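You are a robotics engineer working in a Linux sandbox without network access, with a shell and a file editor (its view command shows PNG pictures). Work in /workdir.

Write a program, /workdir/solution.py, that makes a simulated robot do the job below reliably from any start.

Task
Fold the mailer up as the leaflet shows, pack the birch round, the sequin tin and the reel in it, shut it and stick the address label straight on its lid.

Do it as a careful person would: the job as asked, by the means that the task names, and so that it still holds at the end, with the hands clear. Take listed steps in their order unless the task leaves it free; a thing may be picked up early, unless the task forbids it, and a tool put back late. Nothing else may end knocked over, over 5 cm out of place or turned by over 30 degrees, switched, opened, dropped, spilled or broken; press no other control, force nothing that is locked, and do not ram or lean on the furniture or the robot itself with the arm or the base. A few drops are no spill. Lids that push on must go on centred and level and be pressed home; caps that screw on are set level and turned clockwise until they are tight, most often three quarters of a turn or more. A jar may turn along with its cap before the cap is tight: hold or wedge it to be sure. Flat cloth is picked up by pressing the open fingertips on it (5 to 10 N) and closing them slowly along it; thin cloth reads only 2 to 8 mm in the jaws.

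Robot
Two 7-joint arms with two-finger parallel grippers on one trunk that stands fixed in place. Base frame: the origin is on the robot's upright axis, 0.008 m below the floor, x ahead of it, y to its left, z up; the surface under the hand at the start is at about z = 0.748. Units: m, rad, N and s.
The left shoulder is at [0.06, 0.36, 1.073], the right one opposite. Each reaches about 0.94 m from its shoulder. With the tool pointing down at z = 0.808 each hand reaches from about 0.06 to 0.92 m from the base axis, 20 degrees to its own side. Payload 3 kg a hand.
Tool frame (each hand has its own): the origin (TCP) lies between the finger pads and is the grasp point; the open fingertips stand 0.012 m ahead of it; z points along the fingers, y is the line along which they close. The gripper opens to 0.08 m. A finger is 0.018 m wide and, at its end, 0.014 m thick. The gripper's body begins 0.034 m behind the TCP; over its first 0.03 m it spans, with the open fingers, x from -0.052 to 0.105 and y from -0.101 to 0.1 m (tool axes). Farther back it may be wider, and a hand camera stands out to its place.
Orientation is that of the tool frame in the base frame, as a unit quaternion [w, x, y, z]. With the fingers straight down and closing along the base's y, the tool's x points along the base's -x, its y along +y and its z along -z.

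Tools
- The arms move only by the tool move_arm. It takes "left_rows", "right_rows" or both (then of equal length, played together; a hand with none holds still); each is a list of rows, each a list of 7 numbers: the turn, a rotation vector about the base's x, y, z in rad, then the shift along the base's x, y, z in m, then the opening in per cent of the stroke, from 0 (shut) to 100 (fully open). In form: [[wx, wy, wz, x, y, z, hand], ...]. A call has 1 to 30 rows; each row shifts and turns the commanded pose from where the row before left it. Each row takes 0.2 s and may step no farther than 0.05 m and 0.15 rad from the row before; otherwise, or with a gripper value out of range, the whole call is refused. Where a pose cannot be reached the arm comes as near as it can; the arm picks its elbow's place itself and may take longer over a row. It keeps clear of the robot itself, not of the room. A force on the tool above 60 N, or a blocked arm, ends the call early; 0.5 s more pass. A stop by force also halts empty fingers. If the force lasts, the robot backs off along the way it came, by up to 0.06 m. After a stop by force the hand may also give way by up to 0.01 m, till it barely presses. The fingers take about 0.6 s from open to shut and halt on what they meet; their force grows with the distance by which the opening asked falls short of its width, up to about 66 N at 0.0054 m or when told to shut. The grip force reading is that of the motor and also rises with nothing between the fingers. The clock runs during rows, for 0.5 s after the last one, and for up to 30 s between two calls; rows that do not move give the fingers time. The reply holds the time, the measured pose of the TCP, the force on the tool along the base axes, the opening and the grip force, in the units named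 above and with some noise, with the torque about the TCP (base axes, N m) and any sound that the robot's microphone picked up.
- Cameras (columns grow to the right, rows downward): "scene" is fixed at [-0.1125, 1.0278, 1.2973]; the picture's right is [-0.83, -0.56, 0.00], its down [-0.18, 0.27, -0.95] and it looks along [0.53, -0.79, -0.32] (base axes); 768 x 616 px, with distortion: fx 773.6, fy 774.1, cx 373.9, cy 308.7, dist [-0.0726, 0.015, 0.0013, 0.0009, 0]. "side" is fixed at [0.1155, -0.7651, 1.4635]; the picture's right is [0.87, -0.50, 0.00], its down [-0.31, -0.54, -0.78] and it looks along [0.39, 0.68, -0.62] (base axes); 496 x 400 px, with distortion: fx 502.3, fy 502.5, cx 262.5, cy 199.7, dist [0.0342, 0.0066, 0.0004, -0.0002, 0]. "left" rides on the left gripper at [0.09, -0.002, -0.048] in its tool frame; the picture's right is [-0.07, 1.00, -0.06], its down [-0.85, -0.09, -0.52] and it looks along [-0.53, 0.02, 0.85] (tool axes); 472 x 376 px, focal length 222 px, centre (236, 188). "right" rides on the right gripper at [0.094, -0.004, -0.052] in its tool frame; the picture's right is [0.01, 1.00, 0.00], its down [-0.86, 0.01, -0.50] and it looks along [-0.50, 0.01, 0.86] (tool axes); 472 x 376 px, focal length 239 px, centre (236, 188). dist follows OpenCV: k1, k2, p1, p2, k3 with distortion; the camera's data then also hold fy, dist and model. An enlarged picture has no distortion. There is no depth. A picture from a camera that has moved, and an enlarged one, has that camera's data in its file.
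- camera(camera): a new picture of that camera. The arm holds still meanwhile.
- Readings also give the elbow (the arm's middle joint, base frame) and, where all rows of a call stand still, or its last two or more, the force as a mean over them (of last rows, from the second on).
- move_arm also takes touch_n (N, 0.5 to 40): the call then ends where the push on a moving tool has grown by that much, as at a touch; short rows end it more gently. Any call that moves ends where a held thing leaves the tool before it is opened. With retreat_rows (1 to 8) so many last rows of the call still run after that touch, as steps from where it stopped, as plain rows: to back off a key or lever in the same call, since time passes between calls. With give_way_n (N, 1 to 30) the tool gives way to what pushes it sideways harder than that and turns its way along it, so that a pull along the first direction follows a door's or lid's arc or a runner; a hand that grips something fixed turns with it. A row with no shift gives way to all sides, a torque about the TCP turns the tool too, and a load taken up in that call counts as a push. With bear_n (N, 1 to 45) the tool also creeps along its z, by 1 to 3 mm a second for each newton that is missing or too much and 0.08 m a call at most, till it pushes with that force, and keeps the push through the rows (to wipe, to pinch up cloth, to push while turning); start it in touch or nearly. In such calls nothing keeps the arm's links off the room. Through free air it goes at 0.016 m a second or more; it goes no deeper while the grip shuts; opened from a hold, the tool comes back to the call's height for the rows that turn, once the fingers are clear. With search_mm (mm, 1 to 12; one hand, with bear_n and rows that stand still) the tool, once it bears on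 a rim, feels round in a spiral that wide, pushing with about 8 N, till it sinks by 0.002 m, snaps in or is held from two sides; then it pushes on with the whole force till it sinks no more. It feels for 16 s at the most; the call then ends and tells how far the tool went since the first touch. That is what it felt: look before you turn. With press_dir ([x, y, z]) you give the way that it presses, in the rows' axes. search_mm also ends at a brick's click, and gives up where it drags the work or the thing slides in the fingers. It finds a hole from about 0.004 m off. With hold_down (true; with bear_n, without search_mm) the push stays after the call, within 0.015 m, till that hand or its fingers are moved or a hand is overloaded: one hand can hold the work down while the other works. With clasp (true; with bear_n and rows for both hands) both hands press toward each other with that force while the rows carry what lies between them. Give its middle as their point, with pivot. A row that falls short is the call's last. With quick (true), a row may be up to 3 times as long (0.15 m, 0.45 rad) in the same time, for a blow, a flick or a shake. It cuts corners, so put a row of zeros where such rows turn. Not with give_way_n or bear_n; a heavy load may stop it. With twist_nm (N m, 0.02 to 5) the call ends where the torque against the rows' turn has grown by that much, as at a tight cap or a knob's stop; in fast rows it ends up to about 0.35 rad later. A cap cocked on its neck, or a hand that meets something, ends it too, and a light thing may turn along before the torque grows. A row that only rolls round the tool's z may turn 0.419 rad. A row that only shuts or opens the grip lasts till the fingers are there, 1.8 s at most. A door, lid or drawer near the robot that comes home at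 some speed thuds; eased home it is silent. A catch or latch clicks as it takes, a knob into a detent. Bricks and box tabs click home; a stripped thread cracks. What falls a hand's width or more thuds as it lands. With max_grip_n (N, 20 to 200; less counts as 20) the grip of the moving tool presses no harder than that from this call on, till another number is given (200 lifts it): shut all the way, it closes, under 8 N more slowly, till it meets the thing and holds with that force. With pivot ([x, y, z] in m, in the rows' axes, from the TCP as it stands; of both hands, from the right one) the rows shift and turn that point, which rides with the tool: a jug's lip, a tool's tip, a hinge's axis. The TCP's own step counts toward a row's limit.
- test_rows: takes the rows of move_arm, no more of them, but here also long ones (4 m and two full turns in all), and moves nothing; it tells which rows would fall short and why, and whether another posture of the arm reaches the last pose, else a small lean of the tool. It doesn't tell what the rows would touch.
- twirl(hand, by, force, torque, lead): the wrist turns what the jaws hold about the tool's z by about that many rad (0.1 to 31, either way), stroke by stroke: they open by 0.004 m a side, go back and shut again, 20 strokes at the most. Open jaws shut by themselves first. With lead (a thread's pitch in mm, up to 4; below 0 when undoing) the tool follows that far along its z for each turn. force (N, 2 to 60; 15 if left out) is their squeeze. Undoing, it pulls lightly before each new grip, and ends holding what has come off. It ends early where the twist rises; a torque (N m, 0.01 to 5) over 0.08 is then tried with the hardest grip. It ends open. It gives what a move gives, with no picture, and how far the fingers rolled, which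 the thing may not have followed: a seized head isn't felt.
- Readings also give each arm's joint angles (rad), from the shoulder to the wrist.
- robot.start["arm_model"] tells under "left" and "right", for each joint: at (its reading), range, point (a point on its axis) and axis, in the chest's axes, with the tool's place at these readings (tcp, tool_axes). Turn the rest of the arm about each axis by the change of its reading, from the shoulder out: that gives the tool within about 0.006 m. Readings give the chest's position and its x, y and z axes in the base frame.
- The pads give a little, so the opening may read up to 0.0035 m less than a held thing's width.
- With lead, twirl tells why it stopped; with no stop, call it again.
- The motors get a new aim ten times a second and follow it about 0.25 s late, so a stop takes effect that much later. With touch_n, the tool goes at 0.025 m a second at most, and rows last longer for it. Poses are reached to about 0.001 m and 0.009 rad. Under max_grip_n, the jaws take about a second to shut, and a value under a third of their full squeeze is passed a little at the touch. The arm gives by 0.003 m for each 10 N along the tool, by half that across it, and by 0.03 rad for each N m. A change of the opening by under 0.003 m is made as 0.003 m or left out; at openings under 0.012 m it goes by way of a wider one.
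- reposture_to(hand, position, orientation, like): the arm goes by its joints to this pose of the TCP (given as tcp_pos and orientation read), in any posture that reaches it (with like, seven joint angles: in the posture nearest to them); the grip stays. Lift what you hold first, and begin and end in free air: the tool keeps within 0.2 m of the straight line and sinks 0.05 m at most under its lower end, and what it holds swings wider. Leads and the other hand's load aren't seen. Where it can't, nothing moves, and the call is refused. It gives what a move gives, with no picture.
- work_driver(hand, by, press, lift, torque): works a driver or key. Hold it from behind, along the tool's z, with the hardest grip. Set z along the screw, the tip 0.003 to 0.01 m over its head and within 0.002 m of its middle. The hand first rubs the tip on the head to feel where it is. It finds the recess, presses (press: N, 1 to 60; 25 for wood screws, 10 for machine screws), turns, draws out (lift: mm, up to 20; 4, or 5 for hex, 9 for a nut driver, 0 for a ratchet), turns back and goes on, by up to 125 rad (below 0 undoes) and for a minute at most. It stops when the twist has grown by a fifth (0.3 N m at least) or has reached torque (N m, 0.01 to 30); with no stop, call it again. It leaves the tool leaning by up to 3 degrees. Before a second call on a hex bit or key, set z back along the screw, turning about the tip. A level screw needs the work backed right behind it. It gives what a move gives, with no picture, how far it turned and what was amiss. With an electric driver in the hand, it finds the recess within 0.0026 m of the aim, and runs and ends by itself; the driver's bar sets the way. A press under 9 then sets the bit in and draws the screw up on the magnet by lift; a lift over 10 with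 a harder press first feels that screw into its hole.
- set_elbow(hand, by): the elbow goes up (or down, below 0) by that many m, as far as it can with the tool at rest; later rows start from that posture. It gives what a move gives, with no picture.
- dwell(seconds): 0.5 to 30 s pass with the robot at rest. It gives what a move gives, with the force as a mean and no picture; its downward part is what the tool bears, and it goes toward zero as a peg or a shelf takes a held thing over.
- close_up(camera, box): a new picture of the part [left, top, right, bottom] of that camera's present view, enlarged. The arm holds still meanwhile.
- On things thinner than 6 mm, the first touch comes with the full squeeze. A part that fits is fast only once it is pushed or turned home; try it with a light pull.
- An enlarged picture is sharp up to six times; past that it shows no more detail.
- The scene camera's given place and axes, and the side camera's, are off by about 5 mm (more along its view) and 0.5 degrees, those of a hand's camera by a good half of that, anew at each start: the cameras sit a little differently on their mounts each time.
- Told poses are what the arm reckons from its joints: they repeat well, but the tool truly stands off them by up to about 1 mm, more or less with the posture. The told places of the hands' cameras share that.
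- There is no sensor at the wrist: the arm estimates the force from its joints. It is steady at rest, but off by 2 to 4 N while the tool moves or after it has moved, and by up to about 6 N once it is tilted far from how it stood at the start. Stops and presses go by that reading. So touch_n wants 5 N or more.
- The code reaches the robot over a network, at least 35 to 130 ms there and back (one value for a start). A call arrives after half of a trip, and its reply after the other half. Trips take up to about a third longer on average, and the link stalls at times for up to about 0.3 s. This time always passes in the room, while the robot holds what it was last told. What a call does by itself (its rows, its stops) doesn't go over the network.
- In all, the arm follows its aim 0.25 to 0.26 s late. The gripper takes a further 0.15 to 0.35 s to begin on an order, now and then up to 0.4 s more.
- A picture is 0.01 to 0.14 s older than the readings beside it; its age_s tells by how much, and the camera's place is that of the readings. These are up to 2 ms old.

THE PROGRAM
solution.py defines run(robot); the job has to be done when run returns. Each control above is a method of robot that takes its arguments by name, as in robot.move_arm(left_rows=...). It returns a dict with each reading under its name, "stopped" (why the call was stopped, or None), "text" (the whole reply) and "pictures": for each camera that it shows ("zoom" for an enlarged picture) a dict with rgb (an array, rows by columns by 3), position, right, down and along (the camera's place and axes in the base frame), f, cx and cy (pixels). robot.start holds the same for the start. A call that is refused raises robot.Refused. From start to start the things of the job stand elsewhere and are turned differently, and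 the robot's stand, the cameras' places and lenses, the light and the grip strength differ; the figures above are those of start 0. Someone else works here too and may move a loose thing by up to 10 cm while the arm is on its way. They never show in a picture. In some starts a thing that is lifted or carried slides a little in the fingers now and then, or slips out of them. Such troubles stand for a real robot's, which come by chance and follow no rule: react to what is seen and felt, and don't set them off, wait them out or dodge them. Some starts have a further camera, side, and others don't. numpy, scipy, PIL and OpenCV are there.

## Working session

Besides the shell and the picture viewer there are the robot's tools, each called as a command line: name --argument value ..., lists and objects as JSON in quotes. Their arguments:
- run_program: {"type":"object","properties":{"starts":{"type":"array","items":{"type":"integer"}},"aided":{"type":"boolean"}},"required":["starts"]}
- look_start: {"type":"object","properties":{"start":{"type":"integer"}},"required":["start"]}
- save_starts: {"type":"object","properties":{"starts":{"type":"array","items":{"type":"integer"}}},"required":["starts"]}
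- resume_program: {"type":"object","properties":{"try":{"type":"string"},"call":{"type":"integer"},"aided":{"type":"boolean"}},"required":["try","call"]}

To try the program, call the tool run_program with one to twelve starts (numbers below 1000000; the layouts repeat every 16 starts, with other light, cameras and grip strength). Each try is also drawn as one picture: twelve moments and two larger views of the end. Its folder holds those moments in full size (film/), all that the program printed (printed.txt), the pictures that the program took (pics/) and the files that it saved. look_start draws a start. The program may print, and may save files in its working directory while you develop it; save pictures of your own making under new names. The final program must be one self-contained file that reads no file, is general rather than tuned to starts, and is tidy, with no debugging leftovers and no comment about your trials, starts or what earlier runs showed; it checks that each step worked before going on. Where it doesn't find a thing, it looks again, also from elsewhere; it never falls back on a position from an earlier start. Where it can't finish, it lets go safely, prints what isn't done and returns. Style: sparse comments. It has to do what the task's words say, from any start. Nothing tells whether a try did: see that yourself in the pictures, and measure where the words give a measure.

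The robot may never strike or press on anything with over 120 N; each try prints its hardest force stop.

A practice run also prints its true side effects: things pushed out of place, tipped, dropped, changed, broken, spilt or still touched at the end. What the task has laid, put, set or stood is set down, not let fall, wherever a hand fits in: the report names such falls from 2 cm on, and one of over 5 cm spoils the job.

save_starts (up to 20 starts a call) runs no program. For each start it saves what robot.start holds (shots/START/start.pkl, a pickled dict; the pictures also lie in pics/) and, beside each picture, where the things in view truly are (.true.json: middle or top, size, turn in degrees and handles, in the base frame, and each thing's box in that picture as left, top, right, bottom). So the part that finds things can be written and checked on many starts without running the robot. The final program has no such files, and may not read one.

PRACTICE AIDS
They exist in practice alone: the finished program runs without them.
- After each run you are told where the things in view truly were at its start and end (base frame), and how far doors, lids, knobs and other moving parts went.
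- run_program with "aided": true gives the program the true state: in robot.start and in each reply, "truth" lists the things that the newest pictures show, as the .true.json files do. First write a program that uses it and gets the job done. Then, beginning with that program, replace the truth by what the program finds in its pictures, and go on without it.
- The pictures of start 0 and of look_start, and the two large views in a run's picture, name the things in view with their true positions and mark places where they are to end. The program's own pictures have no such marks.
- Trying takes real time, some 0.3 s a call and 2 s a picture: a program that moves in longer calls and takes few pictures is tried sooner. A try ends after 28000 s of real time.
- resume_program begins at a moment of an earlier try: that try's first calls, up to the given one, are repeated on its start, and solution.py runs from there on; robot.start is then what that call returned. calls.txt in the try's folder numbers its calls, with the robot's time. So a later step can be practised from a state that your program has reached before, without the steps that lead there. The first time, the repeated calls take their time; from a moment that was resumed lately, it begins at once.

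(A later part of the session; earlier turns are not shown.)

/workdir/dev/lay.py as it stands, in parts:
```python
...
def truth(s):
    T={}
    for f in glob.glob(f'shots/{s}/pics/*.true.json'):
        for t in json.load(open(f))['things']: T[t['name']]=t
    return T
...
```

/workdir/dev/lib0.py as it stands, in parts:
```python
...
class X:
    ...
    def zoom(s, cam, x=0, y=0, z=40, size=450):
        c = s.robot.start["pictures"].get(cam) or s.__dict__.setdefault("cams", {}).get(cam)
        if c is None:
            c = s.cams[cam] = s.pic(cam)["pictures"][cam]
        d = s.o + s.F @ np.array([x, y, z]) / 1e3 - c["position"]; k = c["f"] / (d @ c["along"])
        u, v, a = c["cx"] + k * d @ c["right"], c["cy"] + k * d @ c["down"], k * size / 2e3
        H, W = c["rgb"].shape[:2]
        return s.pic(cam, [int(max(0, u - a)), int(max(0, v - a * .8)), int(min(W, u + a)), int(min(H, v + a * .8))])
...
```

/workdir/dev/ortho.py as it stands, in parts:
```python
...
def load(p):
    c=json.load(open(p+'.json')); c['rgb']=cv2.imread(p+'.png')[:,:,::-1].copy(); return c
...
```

View /workdir/v/a.png

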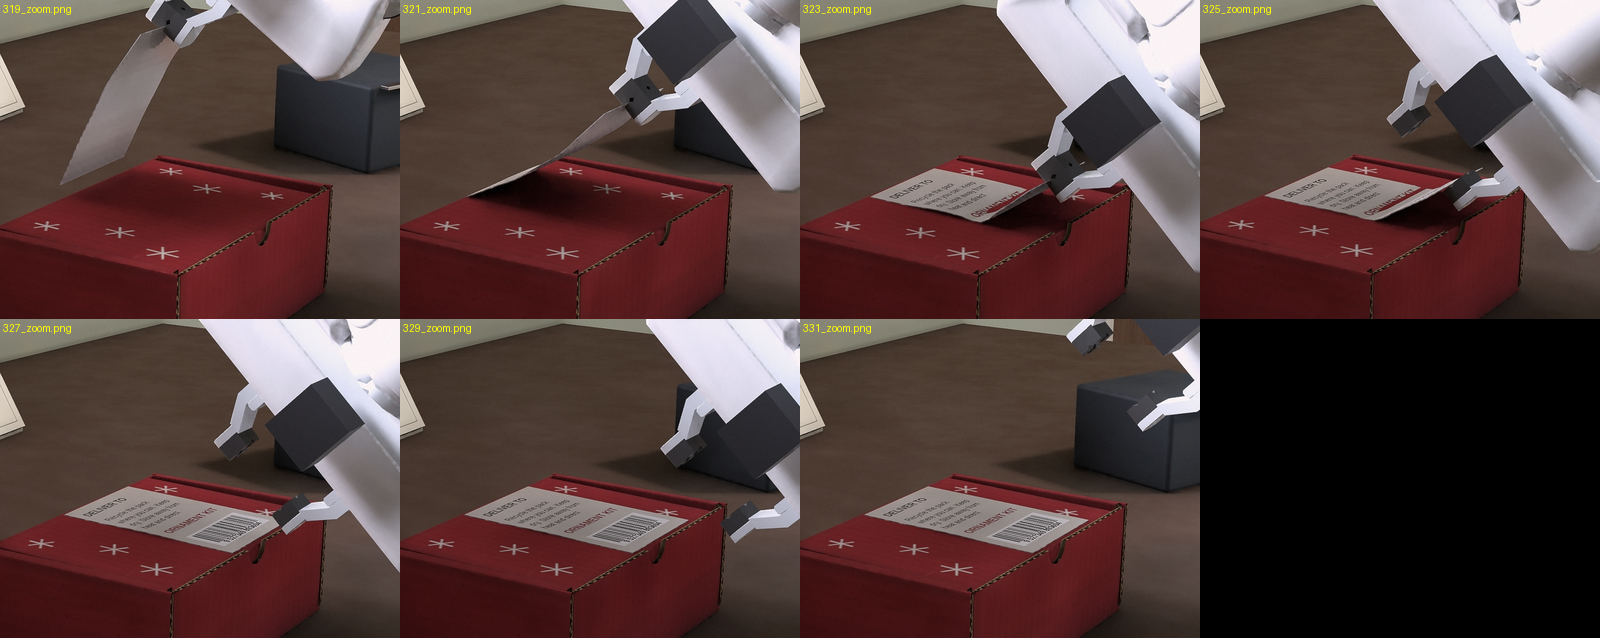

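```bash
cd /workdir && cat dev/lay2.py dev/ortho.py && python3 dev/lay2.py
```

```text
import sys; sys.path.insert(0,'dev')
from lay import *
import cv2
tiles=[]
for s in [i for i in range(16) if i!=8]:
    T=truth(s); z=T['mailer']['foot_top_z'][0]; res=.004; acc=None
    for cam in ('scene','side','left','right'):
        p=f'shots/{s}/pics/000_{cam}'
        if not os.path.exists(p+'.png'): continue
        c=load(p); im,ok=ortho(c,[0,0,z],[0,-1,0],[1,0,0],(-.76,.76),(0.1,1.1),res)
        if acc is None: acc=im.copy()
        acc[ok]=im[ok]
    acc=np.ascontiguousarray(np.clip(255*(acc/255.)**.7,0,255).astype(np.uint8))
    px=lambda p:(int((.76-p[1])/res),int((1.1-p[0])/res))
    names=[]
    for n,t in T.items():
        if n.startswith('mailer') or 'size' not in t or 'centre' not in t: continue
        a=np.radians(t.get('yaw',0)); R=np.array([[np.cos(a),-np.sin(a)],[np.sin(a),np.cos(a)]])
        P=[px(np.array(t['centre'][:2])+R@(np.array(t['size'][:2])*k/2)) for k in ([1,1],[1,-1],[-1,-1],[-1,1])]
        cv2.polylines(acc,[np.array(P)],True,(0,255,0),1); names.append(n)
    for v in (.3,.5,.7,.9): cv2.line(acc,px((v,.76)),px((v,.72)),(255,255,0))
    cv2.putText(acc,str(s),(20,20),0,.6,(255,255,0),2); tiles.append(acc)
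    print(s,[(n,T[n]['centre'],T[n]['size']) for n in names if n not in('reel','sequin tin','birch round','address label','label feeder','goods board')])
tiles.append(tiles[0]*0)
im=np.vstack([np.hstack(tiles[i:i+4]) for i in range(0,16,4)])
from PIL import Image; Image.fromarray(im).save('v/b.png')
import json,numpy as np,cv2
def load(p):
    c=json.load(open(p+'.json')); c['rgb']=cv2.imread(p+'.png')[:,:,::-1].copy(); return c
def proj(c,P):
    d=P-np.array(c['position']); z=d@np.array(c['along']); x=d@np.array(c['right'])/z; y=d@np.array(c['down'])/z
    if 'dist' in c:
        k1,k2,p1,p2,k3=c['dist']; r=x*x+y*y; k=1+k1*r+k2*r*r+k3*r**3
        x,y=x*k+2*p1*x*y+p2*(r+2*x*x),y*k+p1*(r+2*y*y)+2*p2*x*y
    return np.stack([c['cx']+c['f']*x,c['cy']+c.get('fy',c['f'])*y],-1)
def ortho(c,o,ex,ey,xr,yr,res):
    X,Y=np.meshgrid(np.arange(xr[0],xr[1],res),np.arange(yr[1],yr[0],-res))
    P=np.array(o)+X[...,None]*np.array(ex)+Y[...,None]*np.array(ey)
    uv=proj(c,P).astype(np.float32)-0.5
    im=cv2.remap(c['rgb'],uv[...,0],uv[...,1],cv2.INTER_CUBIC)
    h,w=c['rgb'].shape[:2]
    return im,(uv[...,0]>1)&(uv[...,0]<w-2)&(uv[...,1]>1)&(uv[...,1]<h-2)
0 []
1 []
2 []
3 []
4 []
5 []
6 []
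7 []
9 []
10 []
11 []
12 []
13 []
14 [('leaflet', [0.969, -0.126, 0.865], [0.42, 0.193, 0.265])]
15 []
```

View /workdir/v/b.png

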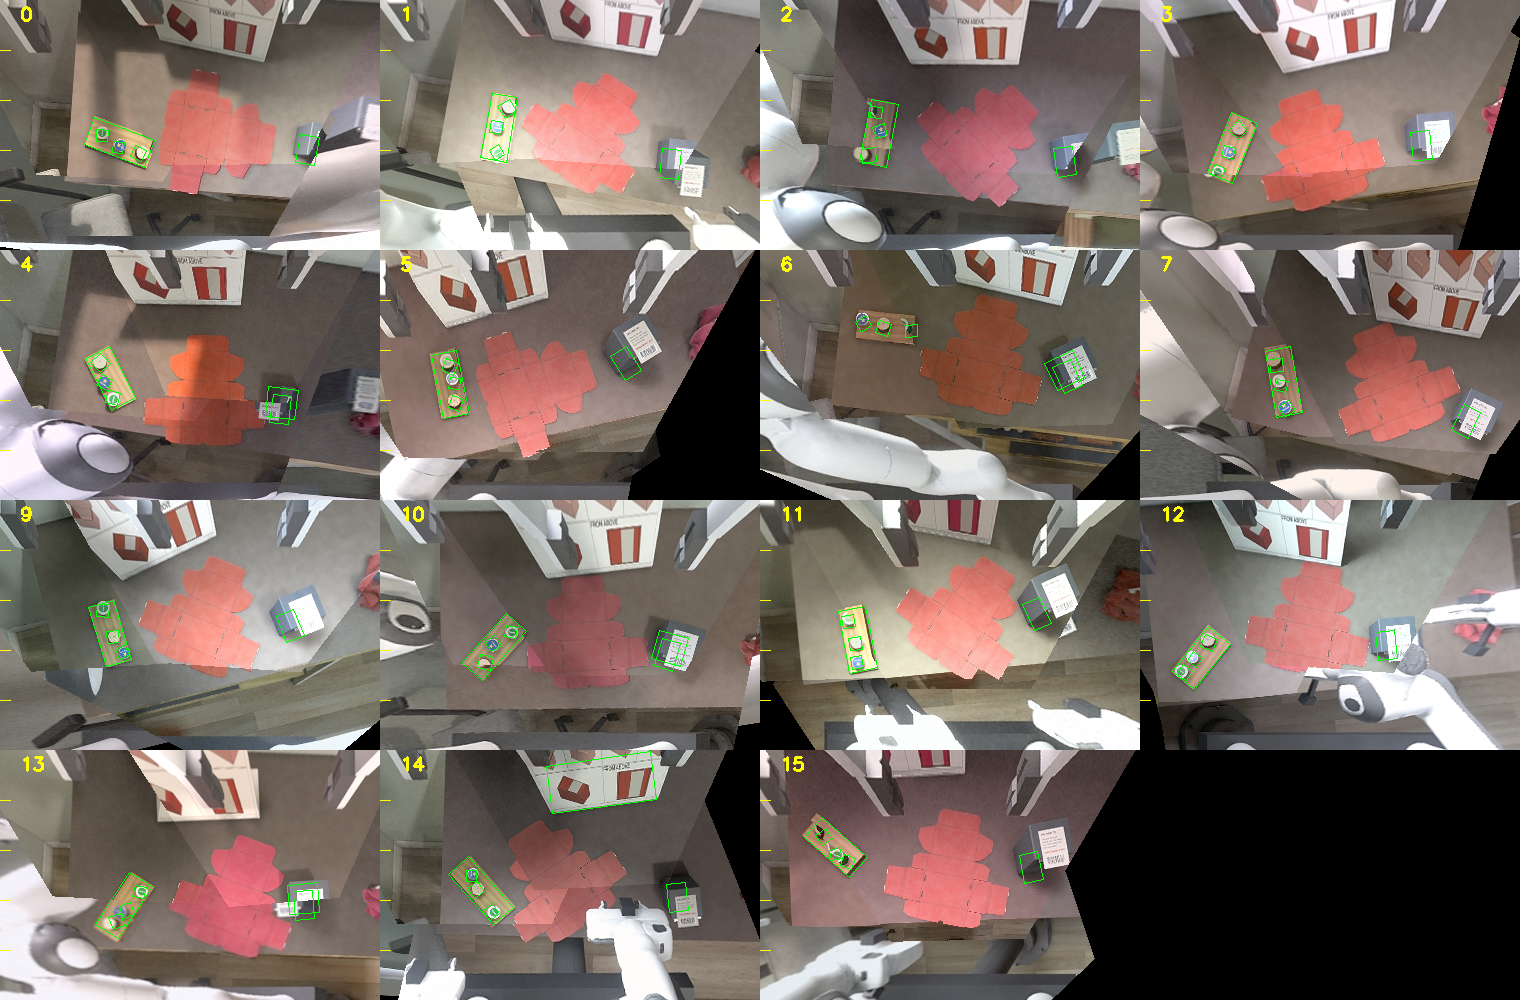

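save_starts --starts '[16,19,21,26,35,42,1003,1010]'

```text
shots/16: start.pkl, pics/000_scene.true.json, pics/000_right.true.json, pics/000_left.true.json, pics/000_side.true.json
shots/19: start.pkl, pics/000_scene.true.json, pics/000_right.true.json, pics/000_left.true.json, pics/000_side.true.json
shots/21: start.pkl, pics/000_scene.true.json, pics/000_right.true.json, pics/000_left.true.json, pics/000_side.true.json
shots/26: start.pkl, pics/000_scene.true.json, pics/000_right.true.json, pics/000_left.true.json, pics/000_side.true.json
shots/35: start.pkl, pics/000_scene.true.json, pics/000_right.true.json, pics/000_left.true.json, pics/000_side.true.json
shots/42: start.pkl, pics/000_scene.true.json, pics/000_right.true.json, pics/000_left.true.json, pics/000_side.true.json
shots/1003: start.pkl, pics/000_scene.true.json, pics/000_right.true.json, pics/000_left.true.json, pics/000_side.true.json
shots/1010: start.pkl, pics/000_scene.true.json, pics/000_right.true.json, pics/000_left.true.json, pics/000_side.true.json
```

```bash
cd /workdir && python3 - <<'E'
import sys,pickle,glob,json; sys.path.insert(0,'dev')
from lay import truth
import cv2,numpy as np
for s in (0,16,3,19,35,5,21,10,26,42,11,1003,2,1010):
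    T=truth(s); d=pickle.load(open(f'shots/{s}/start.pkl','rb'))
    print(s,T['mailer']['centre'],T['mailer']['yaw'],T['mailer']['size'],T.get('reel',{}).get('centre'),T.get('reel',{}).get('size'),T.get('address label',{}).get('centre'),np.round(d['left_tcp_pos'],2),np.round(d['right_tcp_pos'],2),[k for k,v in d['pictures'].items() if 'dist' in v],d['pictures']['left']['rgb'].shape)
for s in range(16):
    if s!=8:
        T=truth(s); b=T.get('goods board')
        if b: print(s,b['size'],end='; ')
print()
for f in glob.glob('runs/0[45]*/pics/*zoom.png')[:3]+glob.glob('runs/00*/pics/*zoom.png')[:3]: print(f,cv2.imread(f).shape)
E
```

```text
0 [0.575, -0.023, 0.749] 170.0 [0.196, 0.123, 0.003] [0.557, 0.351, 0.765] [0.045, 0.045, 0.015] [0.499, -0.47, 0.823] [0.52 0.33 1.01] [ 0.59 -0.16  1.07] ['scene', 'side'] (376, 472, 3)
16 [0.575, -0.023, 0.749] 170.0 [0.196, 0.123, 0.003] [0.557, 0.351, 0.765] [0.045, 0.045, 0.015] [0.499, -0.47, 0.823] [0.62 0.31 1.  ] [ 0.52 -0.16  1.03] ['scene', 'side'] (376, 472, 3)
3 [0.418, 0.022, 0.743] -72.0 [0.196, 0.123, 0.003] [0.414, 0.447, 0.758] [0.045, 0.045, 0.015] [0.517, -0.366, 0.817] [0.51 0.36 1.03] [ 0.52 -0.1   1.06] ['scene', 'side'] (376, 472, 3)
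19 [0.418, 0.023, 0.743] -72.0 [0.196, 0.123, 0.003] [0.414, 0.447, 0.758] [0.045, 0.045, 0.015] [0.517, -0.366, 0.817] [0.44 0.33 1.04] [ 0.56 -0.04  0.98] ['scene', 'side'] (376, 472, 3)
35 [0.418, 0.023, 0.743] -72.0 [0.196, 0.123, 0.003] [0.414, 0.447, 0.758] [0.045, 0.045, 0.015] [0.517, -0.366, 0.817] [0.47 0.32 0.99] [ 0.56 -0.03  1.04] ['scene', 'side'] (376, 472, 3)
5 [0.522, 0.213, 0.751] -161.0 [0.196, 0.123, 0.003] [0.631, 0.481, 0.766] [0.051, 0.051, 0.016] [0.646, -0.224, 0.824] [0.38 0.39 1.02] [0.41 0.04 1.07] ['scene', 'side'] (376, 472, 3)
21 [0.522, 0.213, 0.751] -161.0 [0.196, 0.123, 0.003] [0.631, 0.481, 0.766] [0.051, 0.051, 0.016] [0.646, -0.224, 0.824] [0.37 0.42 1.07] [ 0.57 -0.02  1.04] ['scene', 'side'] (376, 472, 3)
10 [0.479, -0.068, 0.743] -87.0 [0.196, 0.123, 0.003] [0.572, 0.235, 0.759] [0.044, 0.044, 0.016] [0.481, -0.391, 0.817] [0.56 0.23 1.05] [ 0.52 -0.22  1.  ] ['scene', 'side'] (376, 472, 3)
26 [0.479, -0.068, 0.743] -87.0 [0.196, 0.123, 0.003] [0.572, 0.235, 0.759] [0.044, 0.044, 0.016] [0.481, -0.391, 0.817] [0.48 0.22 1.07] [ 0.6  -0.15  0.99] ['scene', 'side'] (376, 472, 3)
42 [0.479, -0.068, 0.743] -87.0 [0.196, 0.123, 0.003] [0.572, 0.235, 0.759] [0.044, 0.044, 0.016] [0.481, -0.391, 0.817] [0.48 0.24 1.06] [ 0.6  -0.2   1.07] ['scene', 'side'] (376, 472, 3)
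11 [0.566, -0.018, 0.746] -124.0 [0.196, 0.123, 0.003] [0.614, 0.406, 0.763] [0.047, 0.047, 0.017] [0.644, -0.348, 0.82] [0.5  0.4  1.08] [ 0.48 -0.06  1.03] ['scene', 'side'] (376, 472, 3)
1003 [0.566, -0.018, 0.746] -124.0 [0.196, 0.123, 0.003] [0.614, 0.406, 0.763] [0.047, 0.047, 0.017] [0.644, -0.348, 0.82] [0.56 0.41 0.98] [ 0.41 -0.05  1.07] ['scene', 'side'] (376, 472, 3)
2 [0.483, -0.074, 0.75] -136.0 [0.196, 0.123, 0.003] [0.651, 0.294, 0.766] [0.045, 0.045, 0.017] [0.453, -0.46, 0.823] [0.64 0.27 1.08] [ 0.53 -0.17  1.07] ['scene', 'side'] (376, 472, 3)
1010 [0.483, -0.074, 0.75] -136.0 [0.196, 0.123, 0.003] [0.651, 0.294, 0.766] [0.045, 0.045, 0.017] [0.454, -0.46, 0.823] [0.59 0.24 1.05] [ 0.5  -0.14  1.06] ['scene', 'side'] (376, 472, 3)
0 [0.117, 0.255, 0.01]; 1 [0.105, 0.263, 0.009]; 2 [0.11, 0.254, 0.009]; 3 [0.11, 0.26, 0.009]; 4 [0.108, 0.232, 0.009]; 5 [0.104, 0.256, 0.009]; 7 [0.102, 0.267, 0.009]; 9 [0.104, 0.247, 0.009]; 10 [0.111, 0.266, 0.009]; 11 [0.112, 0.25, 0.01]; 12 [0.114, 0.233, 0.009]; 13 [0.109, 0.248, 0.009]; 14 [0.107, 0.27, 0.009]; 15 [0.11, 0.24, 0.009]; 
runs/051_start10/pics/321_zoom.png (614, 768, 3)
runs/051_start10/pics/325_zoom.png (614, 768, 3)
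runs/051_start10/pics/323_zoom.png (614, 768, 3)
runs/008_start10/pics/052_zoom.png (394, 496, 3)
runs/008_start10/pics/062_zoom.png (614, 768, 3)
runs/005_start15/pics/035_zoom.png (614, 768, 3)
```

```bash
cd /workdir; ls; ls dev runs | head -100; cat dev/lib0.py
```

```text
dev
pics
runs
shots
solution.py
start0
v
dev:
kin.py
last.sh
lay.py
lay2.py
lib0.py
mk.sh
mont.py
ortho.py
summ.py

runs:
002_start4
003_start4
004_start15
005_start15
006_start15
007_start15
008_start10
009_start10
010_start10
011_start10
012_start10
013_start10
014_start10
015_start10
016_start10
017_start10
018_start10
019_start10
020_start10
021_start10
022_start10
023_start10
024_start10
025_start10
026_start10
027_start10
028_start10
029_start10
030_start10
031_start10
032_start10
033_start10
034_start10
035_start10
036_start10
037_start10
038_start10
039_start10
040_start10
041_start10
042_start10
043_start10
044_start10
045_start10
046_start10
047_start10
048_start10
049_start10
050_start10
051_start10
import json
import numpy as np
from scipy.spatial.transform import Rotation as Rot

HANDS = ("left", "right")
rad = np.radians
LOG = open("log.txt", "w")
def log(*a):
    print(*a, file=LOG, flush=True)
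np.set_printoptions(precision=1, suppress=True, linewidth=200)

def rot(axis, deg):
    return Rot.from_rotvec(rad(deg) * np.eye(3)["xyz".index(axis)]).as_matrix()

class X:
    """Experiment rig; poses are fingertip places in mailer mm."""
    def __init__(s, robot, o=None, yaw=None):
        s.robot = Count(robot); s.r = robot.start; s.T = {}; s.cmd = {}; s.note(s.r)
        for h in HANDS:
            s.cmd[h] = [*s.meas(h), s.r[h + "_gripper_width"] / 0.0008]
        m = s.T.get("mailer")
        s.o = np.array(o if o is not None else [*m["centre"][:2], m["foot_top_z"][0]])
        s.F = rot("z", m["yaw"] if yaw is None else yaw)
    def note(s, r):
        s.fresh = set()
        for t in r.get("truth") or []:
            s.T[t["name"]] = t; s.fresh.add(t["name"])
    def meas(s, h):
        w, x, y, z = s.r[h + "_orientation"]
        return np.array(s.r[h + "_tcp_pos"]), Rot.from_quat([x, y, z, w]).as_matrix()
    def P(s, x, y, z, yaw=0, rx=0, ry=0, g=0, off=(0, 0, 12)):
        # yaw 0: camera toward mailer -y, jaws along mailer x
        D = np.array([[0, -1, 0], [-1, 0, 0], [0, 0, -1.]])
        R = s.F @ rot("x", rx) @ rot("y", ry) @ rot("z", yaw) @ D
        return [s.o + s.F @ np.array([x, y, z]) / 1e3 - R @ np.array(off) / 1e3, R, g / 0.8]
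    def rows(s, h, wps, step):
        out = []; p, R, g = s.cmd[h]
        for q, Q, k in wps:
            w = Rot.from_matrix(Q @ R.T).as_rotvec(); d = q - p
            n = max(1, int(np.ceil(max(np.linalg.norm(d) / (step / 1e3), np.linalg.norm(w) / 0.14) - 1e-6)))
            out += [[*(w / n), *(d / n), float(np.clip(k, 0, 100))]] * n
            p, R, g = q, Q, k
        return out
    def go(s, left=None, right=None, step=40, wait=0, **kw):
        W = {h: (w if isinstance(w[0], list) else [w]) for h, w in zip(HANDS, (left, right)) if w is not None}
        rows = {h: s.rows(h, w, step) for h, w in W.items()}
        n = max(map(len, rows.values())) + wait
        for h in rows:
            rows[h] += [[0] * 6 + [rows[h][-1][6]]] * (n - len(rows[h]))
        for i in range(0, n, 30):
            s.r = s.robot.move_arm(**{h + "_rows": [list(map(float, r)) for r in rows[h][i:i + 30]] for h in rows}, **kw)
            s.note(s.r)
            extra = [l for l in s.r["text"].split("\n") if not l.startswith(("time", "left_", "right_", "chest", "stopped in", "stops so far")) and "joints allow" not in l]
            if extra: log("   >>", str(extra)[:200])
            if s.r["stopped"] and "as much as was asked" not in s.r["stopped"]: log("   STOP", s.r["stopped"][:150])
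            extra = [l for l in extra if not l.startswith("heard")]
            if s.r["stopped"] or "bear_n" in kw or "give_way_n" in kw or extra:
                for h in rows: s.cmd[h] = [*s.meas(h), rows[h][-1][6]]
                if s.r["stopped"] or extra: return s.r["stopped"] or extra
        if "bear_n" not in kw and "give_way_n" not in kw:
            for h in W:
                s.cmd[h] = list(W[h][-1])
                e = np.linalg.norm(s.meas(h)[0] - s.cmd[h][0]); a = Rot.from_matrix(s.meas(h)[1] @ s.cmd[h][1].T).magnitude()
                if e > 0.02 or a > 0.06:
                    log("   SHORT", h, e, a, s.r[h + "_joint angles"]); s.cmd[h][:2] = s.meas(h)
    def reframe(s):
        m = s.T["mailer"]; s.o[:2] = m["centre"][:2]; s.F = rot("z", m["yaw"])
    def dw(s, t):
        s.r = s.robot.dwell(seconds=t); s.note(s.r)
    def rel(s, h, x=0, y=0, z=0, g=None):
        p, R, k = s.cmd[h]
        return [p + s.F @ np.array([x, y, z]) / 1e3, R, k if g is None else g / 0.8]
    def press(s, h, mm=6, far=15):
        s.go(**{h: s.rel(h, z=-far)}, step=2, touch_n=6)
        if mm: s.go(**{h: s.rel(h, z=-mm)}, step=3)
    def hold(s, h, n=20):
        s.go(**{h: s.cmd[h]}, wait=7, bear_n=n, hold_down=True, press_dir=[0, 0, -1])
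    def tip(s, h):
        p, R = s.meas(h)
        return s.F.T @ (p + R[:, 2] * 0.012 - s.o) * 1e3
    def show(s, tag="", hands=HANDS):
        ab = lambda n: "".join(w[0] for w in n.split()[1:]).upper()
        m = s.T["mailer"]
        c = s.F.T @ (np.array(m["centre"]) - s.o) * 1e3
        log(s.robot.n, tag, *[f"{h[0]}{s.tip(h)} F{s.F.T @ s.r[h + '_wrist_force']} w{s.r[h + '_gripper_width'] * 1e3:.1f}" for h in hands],
            f"M{c.round().astype(int)} {m['yaw']:.0f} t{m['tilt']}", " ".join(f"{ab(n)}={s.T[n]['now']:.0f}" for n in sorted(s.fresh) if "now" in s.T[n] and abs(s.T[n]['now']) > 0.4))
    def pic(s, cam, box=None):
        r = s.robot.camera(camera=cam) if box is None else s.robot.close_up(camera=cam, box=box)
        s.note(r); return r
    def zoom(s, cam, x=0, y=0, z=40, size=450):
        c = s.robot.start["pictures"].get(cam) or s.__dict__.setdefault("cams", {}).get(cam)
        if c is None:
            c = s.cams[cam] = s.pic(cam)["pictures"][cam]
        d = s.o + s.F @ np.array([x, y, z]) / 1e3 - c["position"]; k = c["f"] / (d @ c["along"])
        u, v, a = c["cx"] + k * d @ c["right"], c["cy"] + k * d @ c["down"], k * size / 2e3
        H, W = c["rgb"].shape[:2]
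        return s.pic(cam, [int(max(0, u - a)), int(max(0, v - a * .8)), int(min(W, u + a)), int(min(H, v + a * .8))])
    def table(s, h):
        s.go(**{h: s.rel(h, z=-14)}, step=1.5, touch_n=8); return s.tip(h)[2]
    def free(s, h, z=35):
        s.go(**{h: s.rel(h, z=z)}, wait=1); s.cmd[h][:2] = s.meas(h)
C=lambda a: np.cos(rad(a)); S=lambda a: np.sin(rad(a))
class Count:
    def __init__(s, r): s.r = r; s.n = 0; s.start = r.start
    def __getattr__(s, k):
        s.n += 1; return getattr(s.r, k)

def corner(x,pt,n,z,yaw,lean=0,g=0,w=13):
    n=np.array([*n,0.]); D=rot("z",yaw)@np.array([[0,-1,0],[-1,0,0],[0,0,-1.]]); t=-D.T@n
    off=t*(9*abs(t[0])+(w+g/2)*abs(t[1]))+[0,0,12]; R=x.F@Rot.from_rotvec(rad(lean)*np.cross([0,0,1],n)).as_matrix()@D
    return [x.o+x.F@np.array([*pt,z])/1e3-R@off/1e3,R,g/.8]
def crease(x,h,hinge,n,r,yaw,top,yaw2=None,lean=0,pre=7):
    H=[h]; hinge=np.array(hinge,float); n=np.array(n,float); yaw2=yaw if yaw2 is None else yaw2
    Q=lambda rho,z,l=0,w=yaw: corner(x,hinge+n*rho,n,z,w,l)
    x.go(**{h:[Q(r+6,110),Q(r+6,30),Q(r+6,6)]},step=30); z0=x.table(h)
    x.go(**{h:[Q(r+5,z0+.4),Q(r-pre,z0+.4)]},step=3,wait=1)
    d=(x.meas(h)[0]-Q(r,z0)[0])@x.F@[*n,0]*1e3+.7; log('    d',round(d,1),'z0',round(z0,1),x.F.T@x.r[h+'_wrist_force']); hinge+=n*d
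    k=r-12; lift=55 if r==66 else 42
    A=lambda a: Q((r-pre+a/25)*C(a)+1.2*S(a),z0+.3+(r-pre+a/15)*S(a))
    x.go(**{h:[A(a) for a in (2,4,6,9,12,16,20,25,30,36,42,48,55) if a<=lift]},step=12,wait=16); x.show('flick',H)
    B=lambda a: Q(r*C(a)-3+a/20,z0+max(2,r*S(a)-12))
    x.go(**{h:[A(a) for a in (48,42,36,30,25) if a<lift]+[Q(r+5,r*S(25)),Q(r+5,3)]},step=12); x.show('rel',H)
    over=lambda a,w=yaw2: Q(k*C(a)+1.5*S(a),z0+1.5+k*S(a)-1.5*C(a),lean*min(1,max(0,a-90)/40),w)
    x.go(**{h:[B(a) for a in (12,16,20,25,30,37,45,55,65,75,83)]+[over(90,w) for w in np.linspace(yaw,yaw2,7)]},step=12); x.show('90',H)
    x.go(**{h:[over(a) for a in np.linspace(90,top,8)[1:]]},step=12); x.dw(8); x.show('top',H)
    x.go(**{h:[over(a) for a in np.linspace(top,top*.62-25,12)[1:]]+[Q(k*C(top*.62-25)+8,110,0,yaw2)]},step=15); x.show('off',H)
def grab(x,h,u,l=0):
    w=-90 if h=='left' else 90
    x.go(**{h:[x.P(u,-61.5,120,w,ry=l,g=50),x.P(u,-61.5,38,w,ry=l,g=50)]},step=25); x.go(**{h:x.P(u,-61.5,38,w,ry=l)},wait=5,max_grip_n=200); x.show('grab',[h]); assert x.r[h+'_gripper_width']>.001
def carry(x,h,dx,dy,let=True):
    p=x.cmd[h]; x.go(**{h:[x.rel(h,z=1),x.rel(h,dx,dy,1),x.rel(h,dx,dy)]},step=8); x.show('carried',[h])
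    if let: x.go(**{h:x.rel(h,g=30)},wait=3); x.go(**{h:x.rel(h,z=85)})
    x.reframe()
def front_ear(x,h,top=146):
    k=1 if h=='right' else -1; H=[h]
    def E(e,z=42,r=42):
        t=1.5+13*abs(S(e))+9*abs(C(e))
        return x.P(k*(95+r*C(e)+t*S(e)),-61.5+r*S(e)-t*C(e),z,0)
    x.go(**{h:[E(-55,110),E(-55)]},step=20)
    x.go(**{h:[E(e) for e in np.linspace(-45,90,13)]},step=12); x.show('90',H)
    x.go(**{h:[E(e) for e in np.linspace(100,top,6)]},step=12); x.dw(8); x.show('top',H)
    x.go(**{h:[E(e) for e in np.linspace(top,70,10)[1:]]+[E(70,120)]},step=15); x.show('off',H)
def let(x,h,z=85):
    x.go(**{h:x.rel(h,g=30)},wait=3); x.go(**{h:x.rel(h,z=z)})
def side(x,h,Y=-12,LE=18):
    k=1 if h=='right' else -1; H=[h]
    W=lambda u,z,g=0,w=13,l=0: x.P(k*u,Y,z,0,ry=k*l,g=g,off=(0,k*(g/2+w),12))
    def pt(a,p,d): return np.array([98.5+69*C(a)+6.5*C(a+10)+d*C(p)+1.5*S(p),1.5+69*S(a)+6.5*S(a+10)+d*S(p)-1.5*C(p)])
    def at(a,p): return W(*(pt(a,p,66)+[1,-16] if p<92 else pt(a,p,50)))
    path=((0,35),(0,45),(5,60),(12,75),(22,90),(35,110),(45,121),(55,132),(65,145),(75,160))
    x.go(**{h:[W(238,110),W(238,24)]},step=20)
    x.go(**{h:[at(*w) for w in path]},step=10); x.dw(3); x.show('75 160',H)
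    x.go(**{h:[at(*w) for w in path[:4:-1]]+[W(190,95),W(190,72,l=LE)]},step=12); x.show('rel',H)
    x.go(**{h:[W(*pt(a,p,26),l=LE) for a,p in ((32,85),(42,100),(55,118))]},step=8); x.show('55',H)
    x.go(**{h:[W(*pt(a,p,26),l=LE) for a,p in ((68,133),(80,146),(91,158))]},step=8); x.show('91',H)
    u,z=pt(91,158,26)
    x.go(**{h:[W(u,z,g,l=LE) for g in range(0,37,6)]},wait=2); x.show('open',H)
    x.go(**{h:[W(u,z,g,0,l) for u,z,g,l in ((81,76,34,LE),(78,71,26,LE),(75,63,26,12),(74,54,27,6),(74,45,27,0),(75,38,27,0),(80,35,22,0),(85,34,16,0))]},step=4,wait=2); x.show('down',H)
    lock(x,h,Y)
def lock(x,h,Y=-12):
    k=1 if h=='right' else -1; H=[h]
    for i in range(3):
        x.go(**{h:x.P(k*95,Y,34,0)},wait=6); x.show('pinch',H)
        x.go(**{h:[x.P(k*u,Y,33,0,g=g) for u,g in ((97,14),(100,18),(103,18),(105,18))]},wait=3); x.show('out',H)
        x.go(**{h:x.P(k*108,Y,14,0,g=18)},step=1.5,wait=2); x.show('pressed',H)
        if 'click' in x.r['text']: break
        x.go(**{h:x.P(k*100,Y,34,0,g=18)})
    x.go(**{h:[x.P(k*95,Y,35,0,g=20),x.P(k*95,Y,110,0,g=20)]},step=15); x.show('off',H)
def pack(x,name,u,v,roll,h='left'):
    t=x.T[name]; c=x.F.T@(np.array(t['centre'])-x.o)*1e3; D=t['size'][0]*1e3; top=c[2]+t['size'][2]*500
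    x.go(**{h:[x.P(-230,-30,140,0,g=D+20),x.P(c[0],c[1],130,-20,g=D+20),x.P(c[0],c[1],top+15,-20,g=D+20)]},step=30); x.go(**{h:x.P(c[0],c[1],top-9,-20,g=D+20)},step=8)
    x.go(**{h:x.rel(h,g=0)},wait=6,max_grip_n=20); x.show('grip',[h])
    x.go(**{h:[x.rel(h,z=100),x.P(-230,-30,115,0),x.P(u,-30,115,0,ry=roll),x.P(u,v,100,0,ry=roll),x.P(u,v,45,0,ry=roll)]},step=25)
    x.go(**{h:x.P(u,v,8,0,ry=roll)},step=3,touch_n=6); x.show('down',[h])
    x.go(**{h:x.rel(h,g=D+8)},wait=4); x.go(**{h:[x.P(u,v,90,0,g=D+8),x.P(u,-30,115,0,g=D+8)]},step=20); x.show('up',[h])
def shut(x,h='left',u=-20):
    H=[h]; w=-90 if h=='left' else 90; k=1 if h=='left' else -1
    lid=lambda L,r,n=1.5: np.array([61.5-r*S(L)+n*C(L),70.5+r*C(L)+n*S(L)])
    W=lambda p,g,l: x.P(u,*p,w,rx=l,g=g,off=(0,k*g/2,12))
    flap=lambda L,f,d: lid(L,120,0)+d*np.array([-S(L+f),C(L+f)])+1.5*np.array([C(L+f),S(L+f)])
    def claw(L,f,r=78,d=36):
        a,b=lid(L,r),flap(L,f,d); return W(a,np.linalg.norm(a-b),np.degrees(np.arctan2(*(a-b)[::-1])))
    x.go(**{h:[W((60,250),80,0),W((195,225),80,-20),W((172,135),80,-20)]},step=25); x.show('behind',H)
    x.go(**{h:[W(lid(L,120)+[-5,-15],80,-20) for L in (-45,-35,-25)]+[W(lid(L,r),80,l) for L,r,l in ((-10,100,-20),(5,95,-15),(20,88,-10),(35,80,-4))]},step=10); x.zoom('scene',0,20,110,350); x.show('35',H); assert np.linalg.norm(x.r[h+'_wrist_force'])<15
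    x.go(**{h:[claw(*a) for a in ((42,80),(45,90),(47,100),(49,108),(51,113))]},step=5,wait=3); x.zoom('scene',0,20,110,350); x.show('51',H)
    x.go(**{h:[claw(*a) for a in ((55,113),(59,112),(63,110),(66,108))]},step=4,wait=1); x.zoom('scene',0,20,110,350); x.show('66',H)
    x.go(**{h:[W(lid(68,78),g,l) for g,l in ((60,20),(70,12),(80,5))]+[W(lid(L,78),80,0) for L in (72,78,84)]},step=4,wait=1); x.show('84',H)
    x.go(**{h:W((-16.5,60),80,0)},step=2,touch_n=15); x.show('90',H)
    x.free(h,120)
```

```bash
cd /workdir; for r in 035 036 037 045 046 048 049 050 051; do d=$(ls -d runs/${r}* | head -1); echo "#### $d"; awk '/^def run/{f=1} f' $d/solution.py; done
```

```text
#### runs/035_start10
def run(robot):
    x=X(robot); P=x.P; R=['right']; L=['left']
    x.go(right=[P(85,33,150,90,g=80),P(85,33,60,179,g=80),P(85,33,7,179,g=80)],left=[P(-200,-150,200,-90),P(-70,-150,120,-90)]); x.hold('right',25)
    crease(x,'left',(-70,-61.5),(0,-1),69.5,-90,160)
    x.free('right'); x.go(right=[P(72,105,60,90,ry=12,g=80),P(72,105,9,90,ry=12,g=80)]); x.hold('right',25); x.reframe()
    front_ear(x,'left')
    x.free('right',100); x.go(right=P(150,105,130,90,g=80))
    grab(x,'left',-40); carry(x,'left',-30,-115)
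    x.go(right=[P(72,105,120,90,ry=12,g=80),P(72,105,9,90,ry=12,g=80)],left=[P(-150,0,150,-90),P(-150,250,150,-90)],step=25); x.hold('right',25)
    crease(x,'left',(-50,250.5),(0,1),62,-90,146)
    x.go(left=P(-165,202,120,-90))
    crease(x,'left',(-87,202),(-1,0),60,0,157,-90,20)
    crease(x,'left',(-95,88),(-1,0),57,0,146,-90,20)
    crease(x,'left',(-174,0),(-1,0),66,0,92)
    x.free('right',110); x.go(right=P(200,150,150,90)); x.reframe()
    x.go(left=[P(-200,100,130,-90,g=80),P(-45,135,130,-90,g=80),P(-45,135,40,-90,g=80)],step=25); x.go(left=P(-45,135,7,-90,g=80),step=15); x.hold('left',25)
    crease(x,'right',(87,202),(1,0),60,0,157,90,20)
    crease(x,'right',(95,88),(1,0),57,0,146,90,20)
    x.go(right=P(180,-50,130,30)); front_ear(x,'right')
    x.free('left',110); x.reframe(); x.go(right=P(200,-50,150,0)); grab(x,'left',-50)
    x.zoom('side',0,60,30,600)
#### runs/036_start10
def run(robot):
    x=X(robot); P=x.P; R=['right']; L=['left']
    x.free('left',110); x.reframe(); x.go(left=P(-200,50,150,-90,g=0),right=P(120,0,150,90,g=50)); grab(x,'right',60); carry(x,'right',0,80,False)
    x.go(left=P(-150,-80,150,0)); front_ear(x,'left'); let(x,'right'); x.go(right=P(200,-80,150,30),left=P(-120,-60,150,-90)); x.reframe()
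    grab(x,'left',-60); front_ear(x,'right'); x.reframe()
    x.go(right=[P(130,100,140,0,g=30),P(87,185,100,0,rx=-20,g=30),wingpose(x,0,0,30)],step=20); x.go(right=wingpose(x,0,0),wait=5,max_grip_n=200); x.show('wing',R)
    prev=(0,0)
    for k in ((10,3),(30,8),(60,12),(91,15),(91,29)):
        x.go(right=[wingpose(x,*w) for w in np.linspace(prev,k,5)[1:]],step=10,wait=1); x.show(str(k),R); prev=k
        if k==(91,15): x.dw(6)
    x.go(right=x.cmd['right'],wait=7,bear_n=15,hold_down=True,press_dir=list(x.F@[0,-S(12),-C(12)])); x.show('pressed',R)
    let(x,'left'); x.go(left=[P(-180,-40,140,-90),P(-250,-12,130,0)]); x.show('free',R); x.reframe()
    x.zoom('scene',0,60,60,600)
    side(x,'left')
    x.zoom('scene',0,60,60,500); x.show('end')
#### runs/037_start10
def run(robot):
    x=X(robot); P=x.P; R=['right']; L=['left']; x.cmd['left'][2]=0; LE=-25; Y=170
    x.go(right=[P(130,100,140,0,g=30),P(87,200,90,0,rx=LE,g=30),P(87,Y,30,0,rx=LE,g=30)],step=20); x.go(right=P(87,Y,30,0,rx=LE,g=13),wait=3)
    x.go(right=P(87,Y,12,0,rx=LE,g=13),step=2,touch_n=6); x.show('palm',R); Z=x.tip('right')[2]
    x.go(right=P(87,Y,Z,0,rx=LE),wait=5,max_grip_n=200); x.show('wing',R); u,v=Y-130.5,Z-1.5
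    ch=lambda b,A: P(87,61.5+69*C(b)+u*C(A)-v*S(A),1.5+69*S(b)+u*S(A)+v*C(A),0,rx=A+LE-min(4,b/10))
    prev=(0,0)
    for k in ((12,15),(32,30),(60,35),(80,30),(91,10),(91,28)):
        x.go(right=[ch(*w) for w in np.linspace(prev,k,5)[1:]],step=10,wait=1); x.show(str(k),R); prev=k
        if k==(91,10): x.dw(6)
    x.go(right=x.cmd['right'],wait=7,bear_n=15,hold_down=True,press_dir=list(x.F@[0,-S(18),-C(18)])); x.show('pressed',R)
    let(x,'left'); x.go(left=[P(-180,-40,140,-90),P(-250,-12,130,0)]); x.show('free',R); x.reframe()
    x.zoom('scene',0,60,60,600)
    side(x,'left')
    x.zoom('scene',0,60,60,500); x.show('end')
#### runs/045_start10
def run(robot):
    x=X(robot); P=x.P; R=['right']; L=['left']; x.cmd['right'][2]=0
    x.free('left',90); x.go(right=x.rel('right',g=30),wait=3); x.free('right',90); x.show('free'); x.zoom('scene',0,60,60,500); x.reframe()
    x.go(right=P(200,0,200,0)); grab(x,'left',-62,-12); carry(x,'left',-80,0,False)
    crease(x,'right',(174,0),(1,0),66,0,92)
    side(x,'right')
    x.zoom('side',0,60,60,450); x.show('end')
#### runs/046_start10
def run(robot):
    x=X(robot); P=x.P; R=['right']; L=['left']; x.cmd['left'][2]=0
    side(x,'right')
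    let(x,'left'); x.go(left=P(-200,0,200,-90),right=P(200,0,200,0))
    x.zoom('side',0,60,60,450); x.show('end'); x.zoom('scene',0,60,60,450); x.show('end')
#### runs/048_start10
def run(robot):
    x=X(robot,o=[0.438,0.043,0.742],yaw=-86); P=x.P; R=['right']; L=['left']
    x.T.update({'birch round':dict(centre=[0.449,0.339,0.758],size=[.053,.053,.015]),'sequin tin':dict(centre=[0.525,0.308,0.758],size=[.047,.047,.016]),'reel':dict(centre=[0.572,0.235,0.759],size=[.044,.044,.016])})
    x.go(right=P(380,0,250,90))
    pack(x,'birch round',-42,-21,13); pack(x,'sequin tin',45,-24,-13); pack(x,'reel',3,13,0)
    x.go(left=P(-150,-30,250,-90,g=80)); x.go(right=[P(104,0,140,90,ry=28,g=60),P(101,0,80,90,ry=28,g=60)],step=20); x.hold('right',15); x.zoom('scene',0,20,60,350); x.show('held')
    shut(x)
    x.free('right',100); x.zoom('scene',0,20,60,350); x.show('end')
#### runs/049_start10
def run(robot):
    x=X(robot); P=x.P; R=['right']; L=['left']
    x.go(left=P(-150,-30,250,-90,g=80)); x.go(right=[P(104,0,140,90,ry=43,g=60),P(101,0,80,90,ry=43,g=60)],step=20); x.hold('right',20); x.zoom('scene',0,20,60,350); x.show('held')
    try: shut(x,u=-10)
    except AssertionError: pass
    x.free('right',100); x.zoom('scene',0,20,60,350); x.show('end')
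#### runs/050_start10
def run(robot):
    x=X(robot,o=[0.481,-0.391,0.742],yaw=-106); P=x.P; R=['right']; L=['left']; h='right'
    def sh(t):
        l=x.T['address label']; log(x.robot.n,t,x.tip(h),x.r['right_wrist_force'],x.r['right_gripper_width'],x.r['right_joint angles'],x.F.T@(np.array(l['centre'])-x.o)*1e3,l['yaw'],l['tilt'],l['foot_top_z'])
    x.go(left=[x.rel('left',z=60),x.rel('left',x=-350,y=-100,z=60)])
    x.go(right=[x.rel(h,z=60),P(0,0,220,90,g=40)]); x.pic('right'); sh('look')
    T=35; s=11
    W=lambda y,z,g,t=T: P(0,y,z,90,rx=t,g=g,off=(0,g/2,12))
    y,z=-57+s*S(T),75-s*C(T)
    x.go(right=[W(-90,160,50,0),W(y-15,110,50)],step=20); sh('tilt')
    x.go(right=[W(y-15,z,50),W(y-1,z,50)],step=5); x.zoom('scene',0,-30,80,220); sh('at')
    x.go(right=[W(y,z,g) for g in range(47,13,-3)],wait=2); x.zoom('scene',0,-30,80,220); sh('half')
    x.go(right=[W(y,z,0)],step=3,wait=5,max_grip_n=30); x.zoom('scene',0,-30,80,220); sh('shut')
    x.go(right=[W(y+5,z+30,0)],step=5); x.zoom('scene',0,-30,80,220); sh('up1')
    x.go(right=[W(y+20,z+70,0)],step=5); x.zoom('scene',0,-30,100,220); sh('up2')
    x.go(right=[W(y+30,z+150,0)],step=8); x.zoom('scene',0,0,160,260); sh('up3'); x.pic('right')
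#### runs/051_start10
def run(robot):
    x=X(robot,o=[0.438,0.041,0.742],yaw=-87); P=x.P; R=['right']; L=['left']; h='right'; x.cmd[h][2]=0
    def sh(t):
        x.zoom('scene',20,0,95,240); l=x.T['address label']; log(x.robot.n,t,x.tip(h),x.r['right_wrist_force'],x.r['right_gripper_width'],x.r['right_joint angles'],x.F.T@(np.array(l['centre'])-x.o)*1e3,l['yaw'],l['tilt'],l['foot_top_z'],x.T['mailer']['centre'])
    T=35; W=lambda y,z,g=0,t=T: P(20,y,z,90,rx=t,g=g,off=(0,g/2,12))
    x.go(right=[W(14,215)],step=15,wait=5)
    x.go(right=[W(14,172)],step=6,wait=4); sh('above')
    x.go(right=[W(14,167)]+[W(58-r*C(a),72+r*S(a),0,t) for a,r,t in ((55,105,40),(45,105,45),(35,104.5,45))],step=4,wait=2); sh('35')
    x.go(right=[W(58-r*C(a),72+r*S(a),0,t) for a,r,t in ((25,104,45),(15,103,45),(7,101,45))],step=4,wait=2); sh('7')
    x.go(right=[W(-42,84,g,45) for g in range(4,41,4)],wait=3); sh('open')
    x.go(right=[W(-60,84,40,45)],step=3,wait=3); sh('back')
    x.go(right=[W(-90,84,40,45)],step=3,wait=3); sh('back')
    x.go(right=[W(-90,150,40,45)],step=10,wait=3); sh('up')
```

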